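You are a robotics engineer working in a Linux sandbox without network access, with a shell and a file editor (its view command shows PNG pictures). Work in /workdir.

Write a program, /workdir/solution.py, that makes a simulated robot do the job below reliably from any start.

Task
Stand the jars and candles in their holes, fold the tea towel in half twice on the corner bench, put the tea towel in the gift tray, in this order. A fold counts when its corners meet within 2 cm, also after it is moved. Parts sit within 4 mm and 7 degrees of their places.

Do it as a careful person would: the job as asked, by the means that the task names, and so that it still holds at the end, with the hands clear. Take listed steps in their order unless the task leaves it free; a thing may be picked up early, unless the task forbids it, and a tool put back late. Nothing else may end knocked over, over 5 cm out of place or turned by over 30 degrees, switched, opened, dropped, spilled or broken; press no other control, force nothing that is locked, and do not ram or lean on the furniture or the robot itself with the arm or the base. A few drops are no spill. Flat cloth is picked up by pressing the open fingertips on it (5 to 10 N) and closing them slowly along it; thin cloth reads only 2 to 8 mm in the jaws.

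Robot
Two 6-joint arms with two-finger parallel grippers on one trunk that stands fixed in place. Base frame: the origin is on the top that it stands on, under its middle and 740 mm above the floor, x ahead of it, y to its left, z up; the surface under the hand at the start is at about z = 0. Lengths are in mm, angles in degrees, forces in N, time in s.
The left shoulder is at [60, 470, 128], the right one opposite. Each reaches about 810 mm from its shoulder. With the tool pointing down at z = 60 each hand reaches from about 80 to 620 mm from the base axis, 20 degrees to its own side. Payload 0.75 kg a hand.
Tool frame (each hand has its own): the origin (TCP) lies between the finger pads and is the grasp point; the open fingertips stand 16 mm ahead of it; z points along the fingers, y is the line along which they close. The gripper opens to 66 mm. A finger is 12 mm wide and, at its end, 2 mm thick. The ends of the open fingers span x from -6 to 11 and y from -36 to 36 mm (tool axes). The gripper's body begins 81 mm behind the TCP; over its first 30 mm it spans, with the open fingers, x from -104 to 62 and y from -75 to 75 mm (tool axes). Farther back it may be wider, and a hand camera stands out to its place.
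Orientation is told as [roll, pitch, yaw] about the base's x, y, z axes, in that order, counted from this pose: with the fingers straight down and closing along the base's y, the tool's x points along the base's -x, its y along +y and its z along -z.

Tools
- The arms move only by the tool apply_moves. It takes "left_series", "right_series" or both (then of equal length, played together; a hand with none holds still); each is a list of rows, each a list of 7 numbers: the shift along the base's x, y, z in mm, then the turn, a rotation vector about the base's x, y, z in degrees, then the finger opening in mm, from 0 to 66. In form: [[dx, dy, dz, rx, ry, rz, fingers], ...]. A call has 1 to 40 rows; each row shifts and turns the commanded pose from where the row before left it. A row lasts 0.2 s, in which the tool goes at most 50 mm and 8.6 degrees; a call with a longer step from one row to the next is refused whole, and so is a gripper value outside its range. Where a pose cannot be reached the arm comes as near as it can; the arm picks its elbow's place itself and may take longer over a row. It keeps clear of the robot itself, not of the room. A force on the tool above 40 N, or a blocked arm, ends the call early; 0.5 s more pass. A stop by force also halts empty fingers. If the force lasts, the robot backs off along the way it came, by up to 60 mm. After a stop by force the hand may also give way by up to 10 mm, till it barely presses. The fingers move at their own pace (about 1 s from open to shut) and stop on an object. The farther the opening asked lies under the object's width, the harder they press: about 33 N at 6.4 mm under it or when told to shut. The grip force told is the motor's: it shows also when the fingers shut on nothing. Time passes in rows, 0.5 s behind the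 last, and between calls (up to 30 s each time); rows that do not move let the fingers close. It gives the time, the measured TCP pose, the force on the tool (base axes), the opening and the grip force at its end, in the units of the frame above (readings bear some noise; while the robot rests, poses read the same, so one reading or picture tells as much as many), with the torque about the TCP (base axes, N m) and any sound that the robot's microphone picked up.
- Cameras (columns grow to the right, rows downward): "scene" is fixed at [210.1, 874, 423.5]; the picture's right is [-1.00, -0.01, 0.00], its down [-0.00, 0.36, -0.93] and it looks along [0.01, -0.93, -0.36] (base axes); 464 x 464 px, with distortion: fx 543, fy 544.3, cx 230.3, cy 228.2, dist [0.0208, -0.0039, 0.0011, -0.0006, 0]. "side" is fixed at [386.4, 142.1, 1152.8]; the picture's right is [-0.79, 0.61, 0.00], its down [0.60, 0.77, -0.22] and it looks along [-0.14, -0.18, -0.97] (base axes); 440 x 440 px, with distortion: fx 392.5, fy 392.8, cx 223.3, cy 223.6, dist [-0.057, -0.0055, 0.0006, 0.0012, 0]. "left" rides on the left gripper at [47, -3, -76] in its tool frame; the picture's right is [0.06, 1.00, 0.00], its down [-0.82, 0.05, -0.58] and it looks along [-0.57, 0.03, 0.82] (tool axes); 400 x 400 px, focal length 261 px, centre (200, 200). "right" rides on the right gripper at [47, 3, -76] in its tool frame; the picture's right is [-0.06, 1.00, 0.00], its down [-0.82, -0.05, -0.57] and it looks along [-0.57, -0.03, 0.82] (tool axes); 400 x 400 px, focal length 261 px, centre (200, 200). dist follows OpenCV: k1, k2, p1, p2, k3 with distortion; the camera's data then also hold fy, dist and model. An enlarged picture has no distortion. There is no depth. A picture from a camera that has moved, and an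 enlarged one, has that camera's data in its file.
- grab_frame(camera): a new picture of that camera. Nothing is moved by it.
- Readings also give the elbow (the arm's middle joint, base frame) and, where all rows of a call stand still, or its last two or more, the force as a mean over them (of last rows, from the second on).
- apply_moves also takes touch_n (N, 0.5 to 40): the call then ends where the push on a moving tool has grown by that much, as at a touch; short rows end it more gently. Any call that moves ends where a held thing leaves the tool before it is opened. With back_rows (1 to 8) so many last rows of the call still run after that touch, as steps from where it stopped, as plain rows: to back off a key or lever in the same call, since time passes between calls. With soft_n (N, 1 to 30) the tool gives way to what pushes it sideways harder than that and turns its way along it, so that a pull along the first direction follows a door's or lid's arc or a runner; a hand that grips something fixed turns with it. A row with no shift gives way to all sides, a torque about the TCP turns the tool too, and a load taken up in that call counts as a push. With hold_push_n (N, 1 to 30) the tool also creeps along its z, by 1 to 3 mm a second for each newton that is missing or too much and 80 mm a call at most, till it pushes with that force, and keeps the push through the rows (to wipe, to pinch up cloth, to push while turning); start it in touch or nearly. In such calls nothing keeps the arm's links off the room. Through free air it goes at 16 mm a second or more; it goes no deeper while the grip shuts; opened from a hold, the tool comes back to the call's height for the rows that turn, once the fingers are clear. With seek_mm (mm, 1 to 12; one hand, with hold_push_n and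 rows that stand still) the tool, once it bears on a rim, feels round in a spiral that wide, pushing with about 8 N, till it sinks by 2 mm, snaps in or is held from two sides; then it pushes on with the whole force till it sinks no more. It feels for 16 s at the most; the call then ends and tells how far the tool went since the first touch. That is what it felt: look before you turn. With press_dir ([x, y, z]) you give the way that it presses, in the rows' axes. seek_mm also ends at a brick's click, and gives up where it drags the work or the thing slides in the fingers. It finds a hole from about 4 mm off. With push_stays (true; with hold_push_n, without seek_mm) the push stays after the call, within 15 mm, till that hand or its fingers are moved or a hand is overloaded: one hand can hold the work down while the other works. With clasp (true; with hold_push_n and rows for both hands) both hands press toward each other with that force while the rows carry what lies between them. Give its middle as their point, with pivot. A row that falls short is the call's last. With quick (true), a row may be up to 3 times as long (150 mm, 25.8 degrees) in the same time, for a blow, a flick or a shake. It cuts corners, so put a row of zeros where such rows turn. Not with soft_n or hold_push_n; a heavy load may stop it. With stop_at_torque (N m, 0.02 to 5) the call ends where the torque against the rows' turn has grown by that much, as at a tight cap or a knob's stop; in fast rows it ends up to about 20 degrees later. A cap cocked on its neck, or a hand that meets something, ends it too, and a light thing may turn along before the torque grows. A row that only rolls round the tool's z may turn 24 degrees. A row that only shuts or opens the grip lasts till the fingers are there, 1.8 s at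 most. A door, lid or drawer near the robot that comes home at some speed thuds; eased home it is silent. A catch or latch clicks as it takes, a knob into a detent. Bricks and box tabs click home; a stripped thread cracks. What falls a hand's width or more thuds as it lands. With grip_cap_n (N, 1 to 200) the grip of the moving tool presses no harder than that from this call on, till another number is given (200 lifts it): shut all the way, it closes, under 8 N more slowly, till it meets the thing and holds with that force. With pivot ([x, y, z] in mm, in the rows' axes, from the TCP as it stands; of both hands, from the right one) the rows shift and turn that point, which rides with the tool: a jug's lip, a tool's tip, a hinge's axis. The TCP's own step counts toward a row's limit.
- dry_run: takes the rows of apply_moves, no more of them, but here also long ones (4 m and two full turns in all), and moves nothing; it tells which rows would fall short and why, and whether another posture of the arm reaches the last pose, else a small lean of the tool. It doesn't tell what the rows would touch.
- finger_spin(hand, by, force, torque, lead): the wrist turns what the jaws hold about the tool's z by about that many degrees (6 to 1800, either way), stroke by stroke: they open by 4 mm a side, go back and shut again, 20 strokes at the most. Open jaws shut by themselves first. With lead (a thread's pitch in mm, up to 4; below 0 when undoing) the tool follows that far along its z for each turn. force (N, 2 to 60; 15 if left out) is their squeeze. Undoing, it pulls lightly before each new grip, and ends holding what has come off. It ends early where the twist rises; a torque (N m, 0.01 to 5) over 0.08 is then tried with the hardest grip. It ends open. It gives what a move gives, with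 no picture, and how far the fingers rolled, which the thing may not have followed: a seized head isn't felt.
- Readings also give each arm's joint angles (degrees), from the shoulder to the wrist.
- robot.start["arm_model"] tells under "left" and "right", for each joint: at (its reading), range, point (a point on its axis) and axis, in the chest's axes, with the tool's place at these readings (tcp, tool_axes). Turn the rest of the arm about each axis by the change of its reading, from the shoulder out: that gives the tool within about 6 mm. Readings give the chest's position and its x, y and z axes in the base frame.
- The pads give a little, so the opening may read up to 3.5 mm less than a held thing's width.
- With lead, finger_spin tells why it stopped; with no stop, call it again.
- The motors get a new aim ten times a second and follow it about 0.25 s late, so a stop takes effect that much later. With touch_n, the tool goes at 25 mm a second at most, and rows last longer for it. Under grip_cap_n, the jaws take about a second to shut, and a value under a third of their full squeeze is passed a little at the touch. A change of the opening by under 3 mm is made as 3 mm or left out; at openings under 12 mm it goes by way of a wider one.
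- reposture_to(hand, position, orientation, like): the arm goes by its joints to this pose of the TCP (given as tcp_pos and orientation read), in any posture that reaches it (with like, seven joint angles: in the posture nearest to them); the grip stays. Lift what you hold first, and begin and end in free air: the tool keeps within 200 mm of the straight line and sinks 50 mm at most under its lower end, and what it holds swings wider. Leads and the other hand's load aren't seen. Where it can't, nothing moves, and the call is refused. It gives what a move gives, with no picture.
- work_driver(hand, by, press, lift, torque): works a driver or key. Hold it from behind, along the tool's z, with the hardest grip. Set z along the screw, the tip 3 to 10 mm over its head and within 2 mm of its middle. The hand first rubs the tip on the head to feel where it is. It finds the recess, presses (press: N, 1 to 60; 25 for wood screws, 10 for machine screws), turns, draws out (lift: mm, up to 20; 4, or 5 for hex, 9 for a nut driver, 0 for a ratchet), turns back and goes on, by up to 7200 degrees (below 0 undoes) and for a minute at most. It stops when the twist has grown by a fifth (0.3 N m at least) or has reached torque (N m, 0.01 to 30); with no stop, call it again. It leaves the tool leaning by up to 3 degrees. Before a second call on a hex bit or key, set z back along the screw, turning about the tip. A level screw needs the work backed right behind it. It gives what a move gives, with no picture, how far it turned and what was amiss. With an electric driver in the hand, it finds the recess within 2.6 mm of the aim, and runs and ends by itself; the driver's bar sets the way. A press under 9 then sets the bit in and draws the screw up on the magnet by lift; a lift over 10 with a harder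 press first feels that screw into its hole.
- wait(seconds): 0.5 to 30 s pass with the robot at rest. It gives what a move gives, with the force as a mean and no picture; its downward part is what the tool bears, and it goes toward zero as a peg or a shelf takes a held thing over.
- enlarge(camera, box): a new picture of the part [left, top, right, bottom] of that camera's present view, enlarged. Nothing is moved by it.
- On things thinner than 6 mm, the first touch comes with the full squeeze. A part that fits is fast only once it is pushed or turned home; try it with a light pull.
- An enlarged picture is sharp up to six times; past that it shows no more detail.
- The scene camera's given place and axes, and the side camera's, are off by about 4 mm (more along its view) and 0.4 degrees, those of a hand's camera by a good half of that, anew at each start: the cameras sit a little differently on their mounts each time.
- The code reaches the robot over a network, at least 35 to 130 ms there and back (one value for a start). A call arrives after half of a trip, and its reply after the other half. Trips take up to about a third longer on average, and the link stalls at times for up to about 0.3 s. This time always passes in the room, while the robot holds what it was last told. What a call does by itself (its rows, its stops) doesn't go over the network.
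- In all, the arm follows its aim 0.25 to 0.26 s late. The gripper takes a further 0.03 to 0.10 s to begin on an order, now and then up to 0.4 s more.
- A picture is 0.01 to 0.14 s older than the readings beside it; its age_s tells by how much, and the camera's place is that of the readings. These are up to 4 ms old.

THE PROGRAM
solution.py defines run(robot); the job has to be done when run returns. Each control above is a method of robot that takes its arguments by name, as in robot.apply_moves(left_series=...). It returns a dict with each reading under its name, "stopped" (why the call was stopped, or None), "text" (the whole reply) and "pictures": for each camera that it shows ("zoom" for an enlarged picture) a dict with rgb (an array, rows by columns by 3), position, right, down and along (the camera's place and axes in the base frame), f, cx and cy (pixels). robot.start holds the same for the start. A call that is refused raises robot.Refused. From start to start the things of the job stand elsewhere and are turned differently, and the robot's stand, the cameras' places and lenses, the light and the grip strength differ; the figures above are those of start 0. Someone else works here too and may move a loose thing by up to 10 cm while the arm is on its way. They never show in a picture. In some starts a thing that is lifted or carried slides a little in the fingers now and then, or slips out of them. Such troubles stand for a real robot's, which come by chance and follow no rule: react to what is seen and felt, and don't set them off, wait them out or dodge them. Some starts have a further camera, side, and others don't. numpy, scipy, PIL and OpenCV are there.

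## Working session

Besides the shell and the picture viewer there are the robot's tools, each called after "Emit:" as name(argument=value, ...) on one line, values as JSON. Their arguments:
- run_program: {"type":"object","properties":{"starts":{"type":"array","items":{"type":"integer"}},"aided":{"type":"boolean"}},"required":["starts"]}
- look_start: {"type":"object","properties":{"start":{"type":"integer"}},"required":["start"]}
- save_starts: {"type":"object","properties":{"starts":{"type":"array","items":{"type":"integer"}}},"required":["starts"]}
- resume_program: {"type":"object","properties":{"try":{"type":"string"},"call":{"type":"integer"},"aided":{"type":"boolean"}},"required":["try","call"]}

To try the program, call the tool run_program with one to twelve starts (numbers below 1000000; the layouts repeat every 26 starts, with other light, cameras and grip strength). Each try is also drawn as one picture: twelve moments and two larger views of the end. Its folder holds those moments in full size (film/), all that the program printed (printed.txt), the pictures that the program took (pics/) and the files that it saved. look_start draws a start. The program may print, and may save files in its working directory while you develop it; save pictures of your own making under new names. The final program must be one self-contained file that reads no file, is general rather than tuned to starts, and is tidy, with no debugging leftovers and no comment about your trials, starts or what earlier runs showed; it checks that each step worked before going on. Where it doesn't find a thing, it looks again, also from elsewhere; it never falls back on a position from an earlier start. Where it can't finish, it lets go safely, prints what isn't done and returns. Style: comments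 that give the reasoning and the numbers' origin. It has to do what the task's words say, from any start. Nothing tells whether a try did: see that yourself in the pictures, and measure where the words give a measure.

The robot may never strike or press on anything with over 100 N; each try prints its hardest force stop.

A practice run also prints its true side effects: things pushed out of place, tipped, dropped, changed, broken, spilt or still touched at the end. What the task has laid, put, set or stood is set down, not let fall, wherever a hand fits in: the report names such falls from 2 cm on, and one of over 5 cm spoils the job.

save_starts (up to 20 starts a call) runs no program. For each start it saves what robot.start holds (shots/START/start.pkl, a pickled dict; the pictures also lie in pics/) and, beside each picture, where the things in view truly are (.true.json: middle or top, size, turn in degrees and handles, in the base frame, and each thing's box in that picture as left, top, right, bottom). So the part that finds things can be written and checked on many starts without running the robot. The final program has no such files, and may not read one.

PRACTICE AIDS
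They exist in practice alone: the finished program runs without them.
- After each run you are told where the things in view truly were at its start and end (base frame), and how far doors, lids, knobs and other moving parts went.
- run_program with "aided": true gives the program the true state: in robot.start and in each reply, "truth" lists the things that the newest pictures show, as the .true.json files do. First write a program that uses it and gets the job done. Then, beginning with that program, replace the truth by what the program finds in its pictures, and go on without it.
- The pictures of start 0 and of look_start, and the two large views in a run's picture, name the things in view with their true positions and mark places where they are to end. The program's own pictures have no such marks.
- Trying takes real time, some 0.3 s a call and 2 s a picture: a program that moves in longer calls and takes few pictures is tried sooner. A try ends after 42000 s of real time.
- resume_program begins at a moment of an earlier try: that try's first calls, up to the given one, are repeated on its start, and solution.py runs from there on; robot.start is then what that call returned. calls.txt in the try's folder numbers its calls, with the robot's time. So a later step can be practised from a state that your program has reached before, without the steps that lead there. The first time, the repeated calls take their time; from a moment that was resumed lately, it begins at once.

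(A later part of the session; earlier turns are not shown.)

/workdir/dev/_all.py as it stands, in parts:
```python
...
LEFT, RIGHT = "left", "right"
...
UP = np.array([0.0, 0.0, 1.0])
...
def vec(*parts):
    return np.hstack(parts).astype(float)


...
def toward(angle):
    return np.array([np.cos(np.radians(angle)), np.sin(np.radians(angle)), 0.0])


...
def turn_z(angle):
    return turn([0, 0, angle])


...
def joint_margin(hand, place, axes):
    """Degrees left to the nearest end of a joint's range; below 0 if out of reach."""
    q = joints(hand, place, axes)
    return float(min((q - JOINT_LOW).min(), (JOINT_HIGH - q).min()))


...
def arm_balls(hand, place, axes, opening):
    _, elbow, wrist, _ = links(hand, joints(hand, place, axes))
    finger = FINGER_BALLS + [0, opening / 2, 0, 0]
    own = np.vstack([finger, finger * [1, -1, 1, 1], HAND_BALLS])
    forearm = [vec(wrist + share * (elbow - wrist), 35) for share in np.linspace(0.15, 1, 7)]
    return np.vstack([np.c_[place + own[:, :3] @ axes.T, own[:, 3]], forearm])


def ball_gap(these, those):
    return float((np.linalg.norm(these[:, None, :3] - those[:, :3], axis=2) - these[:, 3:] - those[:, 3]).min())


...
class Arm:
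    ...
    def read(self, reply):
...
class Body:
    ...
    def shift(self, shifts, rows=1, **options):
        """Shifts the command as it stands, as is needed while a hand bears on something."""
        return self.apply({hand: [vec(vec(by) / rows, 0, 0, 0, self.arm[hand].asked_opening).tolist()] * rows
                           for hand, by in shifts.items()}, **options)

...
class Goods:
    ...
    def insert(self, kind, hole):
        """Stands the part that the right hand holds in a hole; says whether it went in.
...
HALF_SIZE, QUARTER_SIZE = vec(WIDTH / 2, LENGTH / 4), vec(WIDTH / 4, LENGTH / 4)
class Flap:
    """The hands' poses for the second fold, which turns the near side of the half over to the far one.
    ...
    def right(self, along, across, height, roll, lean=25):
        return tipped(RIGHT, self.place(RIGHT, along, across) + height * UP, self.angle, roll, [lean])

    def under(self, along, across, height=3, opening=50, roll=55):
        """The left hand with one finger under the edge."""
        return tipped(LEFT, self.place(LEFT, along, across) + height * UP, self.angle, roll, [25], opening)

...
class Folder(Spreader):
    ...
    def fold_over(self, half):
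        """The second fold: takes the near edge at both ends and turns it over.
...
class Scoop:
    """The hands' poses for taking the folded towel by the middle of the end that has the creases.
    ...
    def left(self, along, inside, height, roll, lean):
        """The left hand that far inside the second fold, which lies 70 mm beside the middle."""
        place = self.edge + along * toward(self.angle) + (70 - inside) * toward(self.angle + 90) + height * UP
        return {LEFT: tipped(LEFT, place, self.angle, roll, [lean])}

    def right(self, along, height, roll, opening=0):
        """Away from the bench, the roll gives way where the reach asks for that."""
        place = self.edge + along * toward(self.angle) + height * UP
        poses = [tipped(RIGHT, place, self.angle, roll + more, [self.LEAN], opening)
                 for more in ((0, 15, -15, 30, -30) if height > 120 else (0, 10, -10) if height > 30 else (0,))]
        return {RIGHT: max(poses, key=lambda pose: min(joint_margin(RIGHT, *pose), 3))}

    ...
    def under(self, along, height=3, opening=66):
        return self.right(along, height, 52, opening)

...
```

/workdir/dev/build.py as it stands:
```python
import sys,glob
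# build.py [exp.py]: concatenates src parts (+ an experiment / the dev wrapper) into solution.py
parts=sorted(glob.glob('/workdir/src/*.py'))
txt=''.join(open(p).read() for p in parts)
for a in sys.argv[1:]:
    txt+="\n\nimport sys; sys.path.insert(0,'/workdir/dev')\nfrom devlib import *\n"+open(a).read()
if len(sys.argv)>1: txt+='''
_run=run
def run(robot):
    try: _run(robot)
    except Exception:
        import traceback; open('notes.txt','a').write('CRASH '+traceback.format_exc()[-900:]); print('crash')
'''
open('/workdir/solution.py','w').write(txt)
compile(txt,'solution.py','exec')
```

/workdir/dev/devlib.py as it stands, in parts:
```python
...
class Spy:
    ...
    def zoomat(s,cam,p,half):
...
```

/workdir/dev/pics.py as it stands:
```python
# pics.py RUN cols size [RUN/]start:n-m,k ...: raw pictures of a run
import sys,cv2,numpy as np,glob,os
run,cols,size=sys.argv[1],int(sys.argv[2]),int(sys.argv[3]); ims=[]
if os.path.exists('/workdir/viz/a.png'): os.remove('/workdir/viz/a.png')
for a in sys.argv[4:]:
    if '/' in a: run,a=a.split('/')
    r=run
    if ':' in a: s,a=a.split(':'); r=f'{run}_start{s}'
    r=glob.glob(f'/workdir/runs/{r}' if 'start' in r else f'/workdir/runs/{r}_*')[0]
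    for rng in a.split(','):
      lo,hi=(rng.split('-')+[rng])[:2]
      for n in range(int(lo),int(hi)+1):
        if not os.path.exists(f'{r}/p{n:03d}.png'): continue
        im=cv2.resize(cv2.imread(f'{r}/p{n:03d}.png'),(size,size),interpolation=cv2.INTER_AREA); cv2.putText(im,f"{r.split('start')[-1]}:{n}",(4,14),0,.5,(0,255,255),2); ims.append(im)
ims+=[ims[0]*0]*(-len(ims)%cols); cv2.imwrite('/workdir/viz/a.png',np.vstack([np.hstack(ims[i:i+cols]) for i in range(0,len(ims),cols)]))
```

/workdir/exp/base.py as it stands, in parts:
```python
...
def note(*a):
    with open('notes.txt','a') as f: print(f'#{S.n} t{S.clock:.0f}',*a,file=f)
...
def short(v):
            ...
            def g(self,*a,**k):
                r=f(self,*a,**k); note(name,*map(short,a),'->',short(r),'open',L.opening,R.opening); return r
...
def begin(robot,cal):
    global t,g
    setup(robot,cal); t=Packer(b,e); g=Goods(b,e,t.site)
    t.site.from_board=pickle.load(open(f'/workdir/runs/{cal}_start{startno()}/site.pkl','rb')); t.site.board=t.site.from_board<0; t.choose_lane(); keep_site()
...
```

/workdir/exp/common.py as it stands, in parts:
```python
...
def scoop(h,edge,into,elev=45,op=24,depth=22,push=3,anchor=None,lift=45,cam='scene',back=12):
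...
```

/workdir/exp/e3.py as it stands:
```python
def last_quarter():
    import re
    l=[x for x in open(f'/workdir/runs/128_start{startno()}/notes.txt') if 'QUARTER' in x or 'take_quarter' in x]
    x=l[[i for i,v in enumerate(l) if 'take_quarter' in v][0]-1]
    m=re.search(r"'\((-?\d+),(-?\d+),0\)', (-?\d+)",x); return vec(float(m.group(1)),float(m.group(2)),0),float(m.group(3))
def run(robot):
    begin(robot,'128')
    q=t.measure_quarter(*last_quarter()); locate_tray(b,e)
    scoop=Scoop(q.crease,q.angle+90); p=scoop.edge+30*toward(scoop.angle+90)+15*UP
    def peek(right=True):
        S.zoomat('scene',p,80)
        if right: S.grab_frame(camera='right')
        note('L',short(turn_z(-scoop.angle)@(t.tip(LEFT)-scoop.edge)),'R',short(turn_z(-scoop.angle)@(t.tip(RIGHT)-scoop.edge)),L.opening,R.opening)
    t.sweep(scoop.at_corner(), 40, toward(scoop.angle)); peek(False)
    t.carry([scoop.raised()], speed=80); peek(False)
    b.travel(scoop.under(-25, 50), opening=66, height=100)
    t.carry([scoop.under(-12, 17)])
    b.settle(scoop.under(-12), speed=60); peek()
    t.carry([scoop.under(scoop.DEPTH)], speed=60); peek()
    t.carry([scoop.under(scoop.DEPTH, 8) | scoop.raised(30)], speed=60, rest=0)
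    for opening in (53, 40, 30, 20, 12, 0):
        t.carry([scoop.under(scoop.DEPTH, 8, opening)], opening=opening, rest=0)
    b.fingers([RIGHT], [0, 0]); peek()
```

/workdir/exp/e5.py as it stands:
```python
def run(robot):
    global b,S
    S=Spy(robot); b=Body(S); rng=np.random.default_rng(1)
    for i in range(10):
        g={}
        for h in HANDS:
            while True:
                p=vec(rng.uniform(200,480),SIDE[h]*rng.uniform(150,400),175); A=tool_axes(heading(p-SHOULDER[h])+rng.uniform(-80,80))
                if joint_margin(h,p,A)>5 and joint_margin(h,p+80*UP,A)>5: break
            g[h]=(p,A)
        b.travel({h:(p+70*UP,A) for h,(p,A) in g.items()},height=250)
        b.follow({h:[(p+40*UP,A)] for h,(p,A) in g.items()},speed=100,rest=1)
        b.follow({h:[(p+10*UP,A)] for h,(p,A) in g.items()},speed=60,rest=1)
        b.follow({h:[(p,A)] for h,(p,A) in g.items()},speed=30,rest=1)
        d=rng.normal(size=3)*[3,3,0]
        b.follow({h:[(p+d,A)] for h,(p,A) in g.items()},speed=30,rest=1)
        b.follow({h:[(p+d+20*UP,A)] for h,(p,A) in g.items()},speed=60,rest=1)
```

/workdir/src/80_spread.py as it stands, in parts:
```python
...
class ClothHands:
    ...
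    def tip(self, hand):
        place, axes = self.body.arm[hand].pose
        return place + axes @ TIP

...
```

```bash
cd /workdir && cat runs/129_start5/notes.txt | cut -c1-150; python3 dev/pics.py 129 3 400 1,3-10
```

```text
#2 t444 QUARTER [1] ('(389,37,0)', -70, 139, 203, 0.94) (503,5,1) (505,5,4) (507,5,8) (505,19,6) gaps [3, 14, 15, 4, 8, 14]
#11 t456 L (16,56,3) R (-144,-304,370) 9.7 65.5
#13 t457 L (22,52,37) R (-144,-304,370) 2.2 65.5
#18 t464 L (22,53,38) R (9,-0,30) 2.2 65.5
#21 t466 L (22,53,38) R (43,-1,28) 2.2 65.5
#31 t475 L (26,53,25) R (24,0,11) 2.2 3.2
```

View /workdir/viz/a.png

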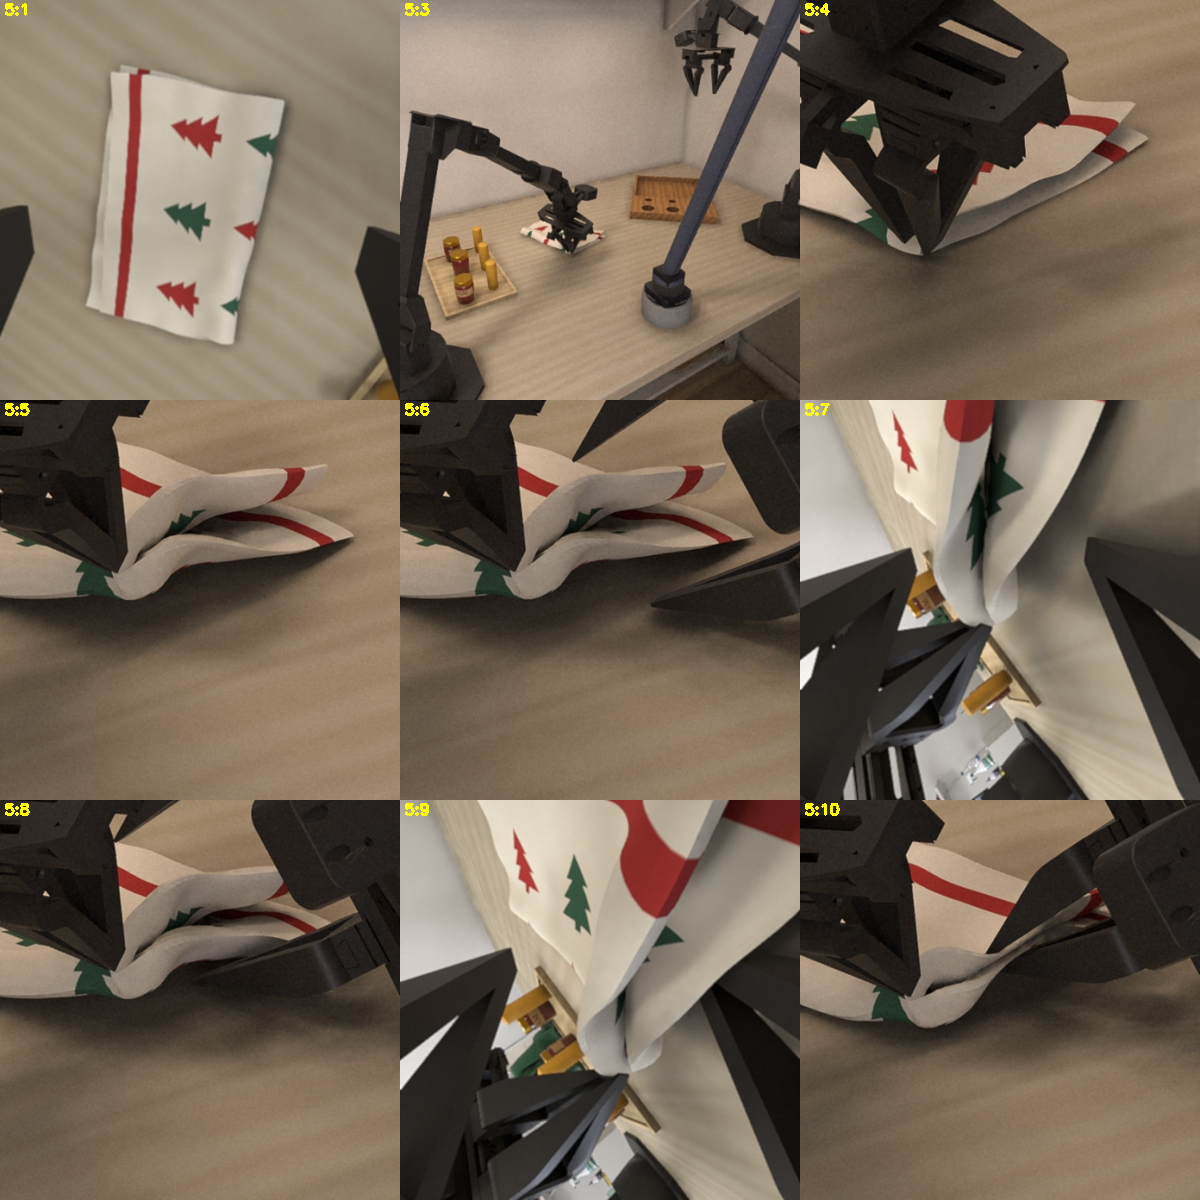

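```bash
cd /workdir && cp exp/e3.py exp/e5.py && python3 - <<'EOF'
s=open('/workdir/exp/e5.py').read()
s=s[:s.index('def run')]+'''def run(robot):
    begin(robot,'128')
    m,a=last_quarter(); scoop=Scoop(m-100*toward(a+90),a+90); p=scoop.edge+30*toward(scoop.angle+90)+15*UP
    def peek():
        S.zoomat('scene',p,80); S.grab_frame(camera='right'); S.grab_frame(camera='left')
        note('L',short(turn_z(-scoop.angle)@(t.tip(LEFT)-scoop.edge)),'R',short(turn_z(-scoop.angle)@(t.tip(RIGHT)-scoop.edge)),L.opening,R.opening)
    peek()
    b.shift({RIGHT:34*toward(scoop.angle)},rows=4); peek()
'''
open('/workdir/exp/e5.py','w').write(s)
EOF
python3 dev/build.py exp/base.py exp/e5.py
```

```text
(no output)
```

Emit:
resume_program(try="128_start5", call=210, aided=true)

```text
start 5: the program ran to its end; ended at 464 s after 8 calls; force stops 0; side effects: tea towel is still touched; picture: runs/130_start5/film.png
truly, at the start (base frame, mm): gift tray middle [332.0, -246.0, 12.0], turned 50.0 degrees; jam jar middle [248.0, 337.0, 33.0], turned -123.0 degrees; jam jar middle [350.0, 320.0, 33.0], turned 88.0 degrees; jam jar middle [422.0, 322.0, 33.0], turned -49.0 degrees; beeswax candle middle [256.0, 276.0, 41.0], turned -90.0 degrees; beeswax candle middle [337.0, 268.0, 41.0], turned 77.0 degrees; beeswax candle middle [423.0, 258.0, 41.0], turned 64.0 degrees; tea towel middle [371.0, -17.0, 23.0], its own corners [[382.0, 89.0, 2.0], [315.0, -38.0, 1.0], [377.0, -139.0, 25.0], [457.0, 47.0, 1.0]], 22% lying open; corner bench top [300.0, -22.0, 0.0], turned -90.0 degrees; gift tray top [376.0, -283.0, 6.0], turned 50.0 degrees; plywood goods board middle [330.0, 312.0, 5.0], turned -90.0 degrees; green t-shirt middle [379.0, 510.0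, 35.0], its own corners (two of the hem, then the upper outer ends) [[281.0, 488.0, 2.0], [371.0, 475.0, 1.0], [450.0, 439.0, 1.0], [344.0, 608.0, 1.0]], the middle of its top edge [476.0, 549.0, 8.0], 22% lying open
truly, at the end (base frame, mm): gift tray middle [410.0, -380.0, 12.0], turned 50.0 degrees; jam jar middle [248.0, 337.0, 33.0], turned -123.0 degrees; jam jar middle [350.0, 320.0, 33.0], turned 88.0 degrees; jam jar middle [422.0, 322.0, 33.0], turned -49.0 degrees; beeswax candle middle [256.0, 276.0, 41.0], turned -90.0 degrees; beeswax candle middle [337.0, 268.0, 41.0], turned 77.0 degrees; beeswax candle middle [423.0, 258.0, 41.0], turned 64.0 degrees; tea towel middle [397.0, 38.0, 12.0], its own corners [[499.0, 5.0, 1.0], [502.0, 5.0, 4.0], [498.0, 0.0, 7.0], [496.0, 14.0, 6.0]], 24% lying open; corner bench top [300.0, -22.0, 0.0], turned -90.0 degrees; gift tray top [453.0, -417.0, 6.0], turned 50.0 degrees; plywood goods board middle [330.0, 312.0, 5.0], turned -90.0 degrees; green t-shirt middle [379.0, 510.0, 35.0], its own corners (two of the hem, then the upper outer ends) [[281.0, 488.0, 2.0], [371.0, 475.0, 1.0], [450.0, 439.0, 1.0], [344.0, 608.0, 1.0]], the middle of its top edge [476.0, 549.0, 8.0], 22% lying open
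```

Emit:
resume_program(try="128_start10", call=212, aided=true)

```text
start 10: the program ran to its end; ended at 443 s after 8 calls; force stops 0; side effects: tea towel is still touched; picture: runs/131_start10/film.png
truly, at the start (base frame, mm): gift tray middle [358.0, -174.0, 12.0], turned 144.0 degrees; jam jar middle [310.0, 367.0, 33.0], turned -83.0 degrees; jam jar middle [384.0, 376.0, 33.0], turned -83.0 degrees; jam jar middle [458.0, 396.0, 33.0], turned 84.0 degrees; beeswax candle middle [355.0, 316.0, 41.0], turned -87.0 degrees; beeswax candle middle [416.0, 328.0, 41.0], turned 104.0 degrees; beeswax candle middle [496.0, 300.0, 41.0], turned 111.0 degrees; tea towel middle [421.0, 91.0, 24.0], its own corners [[440.0, 201.0, 1.0], [372.0, 74.0, 3.0], [413.0, -22.0, 1.0], [511.0, 130.0, 22.0]], 18% lying open; corner bench top [350.0, 28.0, 0.0], turned -90.0 degrees; gift tray top [391.0, -128.0, 6.0], turned 144.0 degrees; plywood goods board middle [388.0, 344.0, 5.0], turned -83.0 degrees
truly, at the end (base frame, mm): gift tray middle [412.0, -343.0, 12.0], turned 144.0 degrees; jam jar middle [310.0, 367.0, 33.0], turned -83.0 degrees; jam jar middle [384.0, 376.0, 33.0], turned -83.0 degrees; jam jar middle [458.0, 396.0, 33.0], turned 84.0 degrees; beeswax candle middle [355.0, 316.0, 41.0], turned -87.0 degrees; beeswax candle middle [416.0, 328.0, 41.0], turned 104.0 degrees; beeswax candle middle [496.0, 300.0, 41.0], turned 111.0 degrees; tea towel middle [387.0, 76.0, 10.0], its own corners [[498.0, 50.0, 1.0], [496.0, 55.0, 6.0], [489.0, 40.0, 4.0], [485.0, 53.0, 6.0]], 25% lying open; corner bench top [350.0, 28.0, 0.0], turned -90.0 degrees; gift tray top [445.0, -297.0, 6.0], turned 144.0 degrees; plywood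 goods board middle [388.0, 344.0, 5.0], turned -83.0 degrees
```

```bash
cd /workdir && cat runs/13[01]_start*/notes.txt | cut -c1-150; python3 dev/pics.py 130 4 330 2,3,5,6 131/2,3,5,6
```

```text
#4 t462 L (27,55,39) R (13,0,30) 2.2 65.5
#8 t464 L (27,55,39) R (46,1,29) 2.2 65.5
#4 t440 L (27,57,46) R (12,2,31) 2.0 66.1
#8 t443 L (27,57,46) R (43,-1,27) 2.0 66.1
```

View /workdir/viz/a.png

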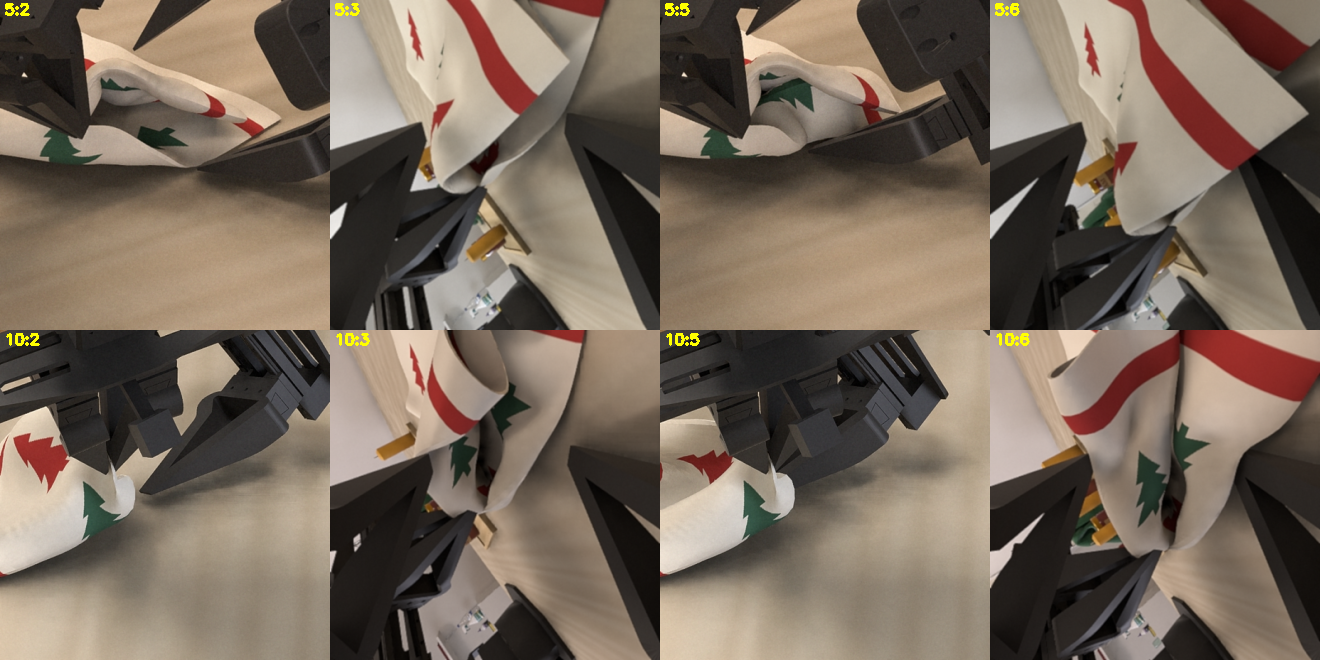

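```bash
cd /workdir && sed -n 1,170p src/10_core.py
```

```text
from itertools import combinations, product

import numpy as np
import cv2
from scipy import ndimage
from scipy.optimize import least_squares, linear_sum_assignment
from scipy.spatial.transform import Rotation, Slerp

# All lengths are in mm, all angles in degrees, all places in the base frame.

LEFT, RIGHT = "left", "right"
HANDS = (LEFT, RIGHT)
SIDE = {LEFT: 1, RIGHT: -1}
OTHER = {LEFT: RIGHT, RIGHT: LEFT}
UP = np.array([0.0, 0.0, 1.0])


class Trouble(Exception):
    """A step did not work, and trying it again did not help."""


class Slip(Exception):
    """A hand missed the towel or lost it."""


# ---------------------------------------------------------------- geometry

def vec(*parts):
    return np.hstack(parts).astype(float)


def on_bench(v):
    return vec(v[:2], 0)


def norm(v):
    return float(np.linalg.norm(v))


def unit(v):
    return np.asarray(v, float) / max(norm(v), 1e-9)


def wrap(angle):
    return (angle + 180.0) % 360.0 - 180.0


def heading(v):
    return float(np.degrees(np.arctan2(v[1], v[0])))


def toward(angle):
    return np.array([np.cos(np.radians(angle)), np.sin(np.radians(angle)), 0.0])


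def turn(rotvec):
    return cv2.Rodrigues(np.radians(np.asarray(rotvec, float)))[0]


def rotvec(matrix):
    return Rotation.from_matrix(matrix).as_rotvec(degrees=True)


def turn_y(angle):
    return turn([0, angle, 0])


def turn_z(angle):
    return turn([0, 0, angle])


FINGERS_DOWN = np.diag([-1.0, 1.0, -1.0])


def tool_axes(yaw, lean=0.0):
    """Tool axes with the hand camera facing `yaw` and the fingers leaning that way by `lean`.

    The lean is about the closing line, so both fingertips stay at one height."""
    return turn_z(yaw) @ turn_y(-lean) @ FINGERS_DOWN


# ---------------------------------------------------------------- arm kinematics

# From robot.start["arm_model"]: the elbow lies 300 mm along and 60 mm ahead of the upper arm,
# the wrist's middle 300 mm beyond it and the TCP 200 mm beyond that.
SHOULDER = {hand: vec(60, 470 * SIDE[hand], 128) for hand in HANDS}
UPPER_ARM, FOREARM, HAND_LENGTH = vec(60, 0, 300), 300.0, 200.0
FINGERTIP = 16.0
# The joints' ranges with a margin. The shoulder leans back by 28 degrees at most, which keeps
# the elbow off the wall and the cabinet; the wrist stays off its singular straight posture.
JOINT_LOW = vec(-40, -28, 19, -145, 12, -168)
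JOINT_HIGH = vec(115, 67, 163, 145, 122, 168)


def links(hand, q):
    """The axes of each link, and the places of elbow, wrist and TCP, at joint angles q."""
    s = -SIDE[hand]
    frames = [turn_z(s * q[0])]
    for step in (turn_y(q[1]), turn_y(q[2]), turn_z(s * q[3]), turn_y(q[4]), turn_z(s * q[5])):
        frames.append(frames[-1] @ step)
    elbow = SHOULDER[hand] + frames[1] @ UPPER_ARM
    wrist = elbow + FOREARM * frames[2][:, 2]
    return frames, elbow, wrist, wrist + HAND_LENGTH * frames[5][:, 2]


def joints(hand, place, axes):
    """Joint angles (elbow up) for a TCP pose; beyond reach, those of the stretched arm."""
    s = -SIDE[hand]
    w = place - HAND_LENGTH * axes[:, 2] - SHOULDER[hand]
    upper = norm(UPPER_ARM)
    bend = np.arccos(np.clip((w @ w - upper ** 2 - FOREARM ** 2) / (2 * upper * FOREARM), -1, 1))
    rise = np.arctan2(np.hypot(w[0], w[1]), w[2]) - np.arctan2(
        FOREARM * np.sin(bend), upper + FOREARM * np.cos(bend))
    q1 = np.degrees(rise - np.arctan2(UPPER_ARM[0], UPPER_ARM[2]))
    pitch = np.degrees(rise + bend)
    m = (turn_z(heading(w)) @ turn_y(pitch)).T @ axes
    return vec(s * heading(w), q1, pitch - q1, s * heading(m[:, 2]),
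               np.degrees(np.arccos(np.clip(m[2, 2], -1, 1))), s * heading((-m[2, 0], m[2, 1])))


def joint_margin(hand, place, axes):
    """Degrees left to the nearest end of a joint's range; below 0 if out of reach."""
    q = joints(hand, place, axes)
    return float(min((q - JOINT_LOW).min(), (JOINT_HIGH - q).min()))


def within_reach(hand, place, axes):
    """The pose, drawn level toward the shoulder as far as it takes to keep the elbow from straightening."""
    wrist = place - HAND_LENGTH * axes[:, 2] - SHOULDER[hand]
    beyond = norm(wrist[:2]) - np.sqrt(max(597 ** 2 - wrist[2] ** 2, 0))
    return place - max(beyond, 0) * unit(on_bench(wrist)), axes


def joint_lag(hand, q):
    """How far each joint's command stands from the joint: by weight, and either way by friction.

    Fitted to resting readings: both grow with the lever of the links that a joint carries."""
    frames, *places = links(hand, q)
    elbow, wrist, tcp = ((place - SHOULDER[hand]) @ frames[0][:, 0] / 400 for place in places)
    outer = 0.77 * wrist + 0.23 * tcp
    sag = vec(0, 0.45 * elbow + 0.9 * outer, 0.55 * (outer - elbow), 0, 0, 0)
    return -sag, vec(0.1, 0.42, 0.1, 0.06, 0.2, 0.08) + vec(0, 0.47, 0.8, 0, 0, 0) * abs(sag)


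# The hand as balls (x, y, z, radius) in tool axes, from the given sizes and from pictures: one shut
# finger from its tip on; then the rail, motor, hand camera, the wide mount opposite to it, and wrist.
FINGER_BALLS = np.array([[4, 1, 8, 9], [2, 10, -15, 17], [-2, 17, -42, 25]], float)
HAND_BALLS = np.array([[-10, 55, -75, 38], [-10, -55, -75, 38], [-12, 0, -80, 38], [-15, 0, -115, 42],
                       [48, 0, -78, 18], [-65, 0, -120, 25], [-100, 0, -110, 28], [0, 0, -160, 45],
                       [0, 0, -200, 45]], float)
# The trunk: a post 100 mm high, and a mast that leans back from it.
TRUNK_BALLS = np.array([[0, 0, z, 52] for z in (10, 45, 80)] + [[-0.3 * z, 0, 100 + z, 28] for z in range(30, 500, 35)])


def arm_balls(hand, place, axes, opening):
    _, elbow, wrist, _ = links(hand, joints(hand, place, axes))
    finger = FINGER_BALLS + [0, opening / 2, 0, 0]
    own = np.vstack([finger, finger * [1, -1, 1, 1], HAND_BALLS])
    forearm = [vec(wrist + share * (elbow - wrist), 35) for share in np.linspace(0.15, 1, 7)]
    return np.vstack([np.c_[place + own[:, :3] @ axes.T, own[:, 3]], forearm])


def ball_gap(these, those):
    return float((np.linalg.norm(these[:, None, :3] - those[:, :3], axis=2) - these[:, 3:] - those[:, 3]).min())


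def clearance(poses, opening=66.0):
    """The least gap that arms in these poses leave to each other and to the trunk."""
    balls = [arm_balls(hand, *pose, opening) for hand, pose in poses.items()]
    return min(ball_gap(these, those) for these, those in combinations(balls + [TRUNK_BALLS], 2))
```

```bash
cd /workdir && cat > dev/t100.py <<'EOF'
# openings in fold_over
import sys,glob,re,pickle
for d in sorted(sum([glob.glob(f'/workdir/runs/{r}_start*') for r in sys.argv[1:]],[])):
    try: notes=open(d+'/notes.txt').read(); log=open(d+'/log.txt').read().split('\n')
    except: continue
    for m in re.finditer(r'#(\d+) t\d+ fold_over.*\n.*gaps (\[.*\])',notes):
        n=int(m.group(1)); o={'l':[],'r':[]}
        for l in log:
            k=re.match(r'#(\d+) t=',l)
            if k and n-26<int(k.group(1))<n-2:
                for h in 'lr':
                    x=re.search(' '+h+r' \[.*? o([\d.]+) g([\d.]+)',l)
                    if x and float(x.group(1))<11: o[h].append(x.group(1))
        print(d.split('/')[-1],'L',' '.join(o['l']),' R',' '.join(o['r']),m.group(2))
EOF
python3 dev/t100.py 114 116 128
```

```text
114_start10 L 3.1 3.1 2.7  R 7.0 2.0 2.0 2.0 [14, 9, 26, 19, 17, 25]
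114_start11 L 3.0 3.0 2.4  R 8.6 3.0 3.0 3.0 [23, 5, 18, 25, 13, 26]
114_start13 L 10.8 4.3 4.3 2.2  R 8.7 1.9 1.9 1.9 [21, 30, 35, 24, 21, 29]
114_start3 L 2.3 2.3 2.3  R 2.6 2.6 2.6 2.6 [11, 21, 25, 13, 7, 23]
114_start4 L 2.7 2.7 2.3  R 2.3 2.3 2.3 2.3 [17, 9, 13, 17, 5, 12]
114_start5 L 2.2 2.2 2.2  R 8.6 2.2 2.2 2.2 [16, 4, 6, 17, 3, 15]
114_start7 L 2.7 2.7 2.5  R 2.7 2.4 2.4 2.4 [10, 6, 31, 22, 26, 26]
114_start8 L 2.3 2.3 2.3  R 2.0 2.0 2.0 2.0 [8, 5, 9, 13, 12, 13]
116_start12 L 2.4 2.4 2.4 2.4  R 4.9 2.1 2.1 2.1 2.1 [4, 9, 13, 19, 21, 12]
116_start13 L 2.5 2.5 2.2 2.2  R 7.4 2.5 2.5 2.5 2.5 [4, 16, 16, 8, 8, 13]
116_start18 L 2.0 2.0 2.0 2.0  R 2.2 2.0 2.0 2.0 2.0 [3, 225, 225, 26, 28, 224]
116_start19 L 2.3 2.3 2.3 2.3  R 8.3 2.1 2.1 2.1 2.1 [2, 13, 18, 4, 5, 17]
116_start2 L 2.6 2.6 2.3 2.3  R 2.9 2.9 2.9 2.9 2.9 [5, 5, 11, 5, 9, 9]
116_start24 L 2.4 2.4 2.1 2.1  R 7.3 2.4 2.4 2.4 2.4 [4, 12, 24, 15, 15, 24]
116_start5 L 2.5 2.5 2.2 2.2  R 7.9 2.5 2.5 2.5 2.5 [3, 31, 34, 4, 6, 34]
116_start7 L 2.9 2.9 2.7 2.8  R 8.1 2.7 2.7 2.7 2.7 [2, 7, 9, 1, 3, 8]
116_start9 L 2.6 2.9 2.6 2.6  R 2.9 2.6 2.6 2.6 2.6 [3, 6, 16, 13, 11, 17]
128_start10 L 3.1 3.1 3.1 3.1  R 2.3 2.3 2.3 2.3 2.3 [7, 16, 13, 16, 13, 9]
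128_start12 L 2.4 2.4 2.4 2.4  R 8.8 2.8 2.8 2.8 2.8 [7, 7, 19, 16, 11, 23]
128_start18 L 1.8 2.0 1.8 1.8  R 8.0 2.5 2.4 2.4 2.4 [14, 238, 245, 10, 15, 242]
128_start18 L 2.9 2.9 2.5 2.5  R 2.2 2.2 2.2 2.2 2.2 [4, 9, 14, 11, 10, 15]
128_start24 L 2.4 2.4 2.1 2.4  R 8.0 2.4 2.4 2.4 2.4 [4, 3, 16, 12, 13, 15]
128_start3 L 2.6 2.6 2.3 2.3  R 9.1 2.6 2.6 2.6 2.6 [2, 4, 12, 9, 7, 13]
128_start5 L 2.5 2.5 2.2 2.2  R 2.5 2.5 2.5 2.5 2.5 [4, 13, 16, 2, 7, 13]
```

```bash
cd /workdir && cat > /tmp/t.py <<'EOF'
import sys; sys.path.insert(0,'/workdir/dev')
from off import *
for ang in (10,20,35):
  sc=Scoop(vec(295,20,0),ang)
  for h,lean in ((42,35),(50,35),(50,45)):
    out=[]
    for y in (0,10,15,20,25):
        g=[]
        for along in (-12,5,22):
            r=sc.under(along)[RIGHT]; r=(r[0]+y*toward(ang+90),r[1]); l=sc.left(24,17,h,-15,lean)[LEFT]
            g.append(ball_gap(arm_balls(LEFT,*l,2),arm_balls(RIGHT,*r,66)))
        out.append('y%d:%.0f'%(y,min(g)))
    print(ang,h,lean,out,'margin',round(joint_margin(LEFT,*l)))
for ang in (-10,5,20):
  m=vec(315,60,0); place=lambda along,across: m+turn_z(ang)@vec(vec(across,along)-HALF_SIZE,0); f=Flap(place,ang)
  for lean in (30,40):
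    r=f.right(17,24,33,-15,lean); out=[]
    for a in (64,56,50,44):
        out.append('%d:%.0f'%(a,min(ball_gap(arm_balls(RIGHT,*r,2),arm_balls(LEFT,*f.under(a,x,opening=66),66)) for x in (-10,10,30))))
    print('fold2',ang,lean,out,round(joint_margin(RIGHT,*r)))
EOF
python3 /tmp/t.py; sed -n '/^#119 /,/^#151 /p' runs/128_start18/log.txt | cut -c1-200 | grep -v pic
```

```text
10 42 35 ['y0:16', 'y10:11', 'y15:10', 'y20:8', 'y25:7'] margin 29
10 50 35 ['y0:17', 'y10:13', 'y15:11', 'y20:10', 'y25:9'] margin 30
10 50 45 ['y0:21', 'y10:16', 'y15:13', 'y20:11', 'y25:9'] margin 26
20 42 35 ['y0:16', 'y10:11', 'y15:10', 'y20:8', 'y25:7'] margin 20
20 50 35 ['y0:17', 'y10:13', 'y15:11', 'y20:10', 'y25:9'] margin 21
20 50 45 ['y0:21', 'y10:16', 'y15:13', 'y20:11', 'y25:9'] margin 15
35 42 35 ['y0:16', 'y10:11', 'y15:10', 'y20:8', 'y25:7'] margin 6
35 50 35 ['y0:17', 'y10:13', 'y15:11', 'y20:10', 'y25:9'] margin 7
35 50 45 ['y0:21', 'y10:16', 'y15:13', 'y20:11', 'y25:9'] margin -1
fold2 -10 30 ['64:18', '56:14', '50:12', '44:10'] 21
fold2 -10 40 ['64:23', '56:19', '50:16', '44:13'] 11
fold2 5 30 ['64:18', '56:14', '50:12', '44:10'] 33
fold2 5 40 ['64:23', '56:19', '50:16', '44:13'] 27
fold2 20 30 ['64:18', '56:14', '50:12', '44:10'] 44
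fold2 20 40 ['64:23', '56:19', '50:16', '44:13'] 43
#120 t=294.8 apply left_s=16 right_=16 l [349.5, 56.3, 107.8] [-2.6, -19.5, -88.9] F[1.6, -0.7, 2.2] o65.7 g0.1 | r [333.0, -104.2, 102.3] [0.1, -30.7, 86.8] F[1.7, -0.1, 2.0] o65.9 g0.0
#123 t=299.7 apply left_s=16 l [296.7, 324.2, 281.2] [-0.8, 2.0, 2.4] F[4.1, -2.3, 3.3] o65.7 g0.2
#124 t=301.8 apply right_=7 r [205.4, -96.1, 70.4] [-3.6, -14.4, 86.9] F[0.2, -0.2, 2.2] o40.0 g0.0
#125 t=303.0 apply right_=3 r [203.9, -96.5, 35.3] [-3.5, -14.1, 87.2] F[-0.2, 1.0, 2.0] o40.0 g0.1
#126 t=304.5 apply right_=4 r [205.0, -95.1, 20.5] [-3.5, -14.1, 87.5] F[0.2, 0.8, 3.2] o40.0 g0.1
#127 t=305.7 apply right_=3 hold_p=6 r [205.2, -94.8, 19.7] [-3.6, -14.2, 87.8] F[-2.3, -6.7, 15.2] o40.3 g0.9
#128 t=308.4 apply right_=8 hold_p=6 r [223.1, -94.2, 20.5] [-3.5, -14.9, 87.6] F[-3.4, -4.5, 9.4] o8.0 g19.8
#129 t=310.1 apply right_=5 r [228.3, -92.3, 45.7] [16.8, -27.4, 79.0] F[3.2, 4.0, -1.9] o2.5 g5.8
#130 t=314.2 apply left_s=17 l [204.8, 0.3, 83.6] [55.5, -16.4, -110.5] F[-0.3, -1.0, 2.8] o65.7 g0.1
#131 t=315.4 apply left_s=3 l [212.5, -35.0, 52.0] [56.4, -15.8, -110.6] F[-0.2, 6.0, 1.4] o65.7 g0.1
#132 t=316.6 apply left_s=3 l [209.8, -36.2, 38.5] [56.5, -16.1, -110.3] F[-0.1, 2.4, 1.8] o65.7 g0.1
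#133 t=318.3 apply left_s=5 l [249.5, -36.7, 38.5] [56.3, -16.2, -110.1] F[-2.3, 5.7, 1.4] o65.7 g0.0
#134 t=319.8 apply left_s=4 right_=4 l [254.5, 6.1, 38.5] [56.5, -16.4, -110.6] F[-0.1, -6.3, -3.0] o65.7 g0.0 | r [221.8, -97.2, 36.1] [-11.4, -23.9, 91.2] F[2.2, 5.0, -2.1] o2.4 g6.1
#135 t=321.6 apply left_s=6 l [260.1, 61.4, 39.7] [56.6, -16.2, -110.7] F[-0.6, -5.5, -3.7] o65.7 g0.0
#136 t=323.0 apply left_s=1 l [257.7, 63.9, 36.4] [56.7, -16.3, -110.0] F[0.4, -0.3, 2.4] o52.6 g0.1
#137 t=323.8 apply left_s=1 l [252.8, 63.4, 29.9] [54.3, -16.7, -109.8] F[-0.4, 4.7, 1.6] o39.6 g0.2
#138 t=324.6 apply left_s=1 l [251.6, 63.0, 24.8] [51.3, -17.4, -108.9] F[-1.2, 1.2, -4.5] o29.5 g0.1
#139 t=325.5 apply left_s=1 l [248.5, 62.3, 22.0] [48.5, -18.7, -108.1] F[-1.2, 0.8, -4.4] o20.4 g0.0
#140 t=326.8 apply left_s=1 l [246.6, 62.4, 19.6] [46.3, -19.3, -107.4] F[-0.9, 0.3, -3.6] o12.5 g0.0
#141 t=327.7 apply left_s=1 l [244.3, 62.0, 18.7] [46.8, -19.6, -107.1] F[2.7, -1.4, 4.6] o1.8 g25.1
#142 t=328.8 apply left_s=2 l [244.1, 62.2, 18.5] [46.9, -19.5, -107.2] F[1.7, -1.1, 4.6] o2.0 g25.1
#143 t=331.4 apply left_s=10 right_=10 l [344.6, 57.2, 110.2] [-2.1, -19.7, -89.0] F[-6.3, 5.0, -1.0] o1.8 g24.9 | r [326.5, -102.3, 113.7] [0.3, -30.8, 86.3] F[-3.4, -2.6, -0.8] o2.4 g5.8
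#146 t=334.2 apply left_s=6 right_=6 l [435.0, 56.7, 66.9] [-26.5, -23.7, -78.5] F[-9.4, 5.4, -1.0] o1.8 g24.9 | r [416.8, -108.4, 68.8] [25.1, -28.9, 72.7] F[-5.7, -2.8, 0.4] o2.4 g5.6
#147 t=336.1 apply left_s=6 right_=6 l [450.5, 56.2, 27.2] [-38.3, -24.1, -72.7] F[-10.0, 6.1, 1.8] o1.8 g25.6 | r [431.0, -107.3, 24.0] [37.3, -26.8, 67.2] F[-5.7, -3.5, 2.0] o2.4 g5.1
#148 t=337.2 apply left_s=2 right_=2 l [439.8, 57.2, 29.4] [-38.6, -23.6, -72.0] F[12.0, -7.2, -1.7] o19.7 g0.0 | r [422.8, -105.8, 29.6] [37.1, -26.8, 67.5] F[7.9, 3.2, -2.7] o20.4 g0.1
#149 t=340.3 apply left_s=11 right_=11 l [479.5, 57.9, 96.9] [-39.9, -29.0, -69.0] F[7.1, -3.8, 0.2] o19.7 g0.1 | r [462.5, -111.8, 86.9] [37.2, -26.4, 66.5] F[0.3, -0.7, -4.1] o20.4 g0.0
#150 t=345.4 apply left_s=22 right_=22 l [367.3, 73.1, 311.2] [-11.5, 32.3, 69.9] F[6.7, -6.3, 4.3] o65.5 g0.0 | r [296.2, -335.5, 280.8] [-1.7, -0.7, -2.8] F[4.2, 1.7, 1.6] o65.9 g0.1
```

```bash
cd /workdir && grep -h "sight" runs/128_start18/notes.txt runs/116_start18/notes.txt runs/128_start3/notes.txt | cut -c1-90; grep -h -E "^#(144|145) " runs/128_start18/log.txt
```

```text
#78 t160 sight [34] -> {l:(-1,2,0), r:(0,-3,0)} open (460,98,1) (190,85,3) (205,-188,1) (4
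#109 t270 sight [39] -> {l:(-2,0,0), r:(-9,5,0)} open (495,71,1) (484,86,4) (225,86,3) (23
#122 t295 sight [42] -> {l:(-2,-0,0), r:(-8,2,0)} open (494,67,1) (482,80,4) (221,86,2) (2
#145 t331 sight [44] -> {l:(-4,-1,0), r:(-13,-2,0)} open (492,64,1) (481,78,4) (344,81,129
#222 t518 sight [67] -> {l:(-1,2,0), r:(-0,-3,0)} open (493,96,7) (163,85,10) (168,-189,1)
#261 t644 sight [73] -> {l:(-2,0,0), r:(-8,3,0)} open (485,85,1) (485,87,11) (219,89,2) (2
#284 t682 sight [75] -> {l:(-6,-2,0), r:(-15,-3,0)} open (482,84,1) (482,86,11) (342,76,12
#77 t159 sight [34] -> {l:(-1,3,0), r:(-0,-1,0)} open (461,96,1) (192,107,3) (185,-167,1) 
#100 t258 sight [38] -> {l:(-1,1,0), r:(-7,3,0)} open (471,96,1) (478,95,5) (221,82,1) (23
#123 t298 sight [40] -> {l:(-4,-8,0), r:(-16,-4,0)} open (474,90,1) (474,90,4) (342,66,138
#128 t283 sight [49] -> {l:(4,0,0), r:(1,-1,0)} open (457,155,3) (196,149,1) (208,-124,1) 
#159 t365 sight [54] -> {l:(3,1,0), r:(1,2,0)} open (460,171,1) (463,171,3) (200,140,2) (1
#182 t403 sight [56] -> {l:(-0,-2,0), r:(-8,-3,0)} open (462,165,1) (465,165,3) (326,149,1
#144 pic 43 {'camera': 'left'} 
#145 pic 44 {'camera': 'right'} 
```

```bash
cd /workdir && python3 dev/pics.py 128 4 330 18:43,44,74,75 116/18:39,40 128/3:55,56
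```

```text
(no output)
```

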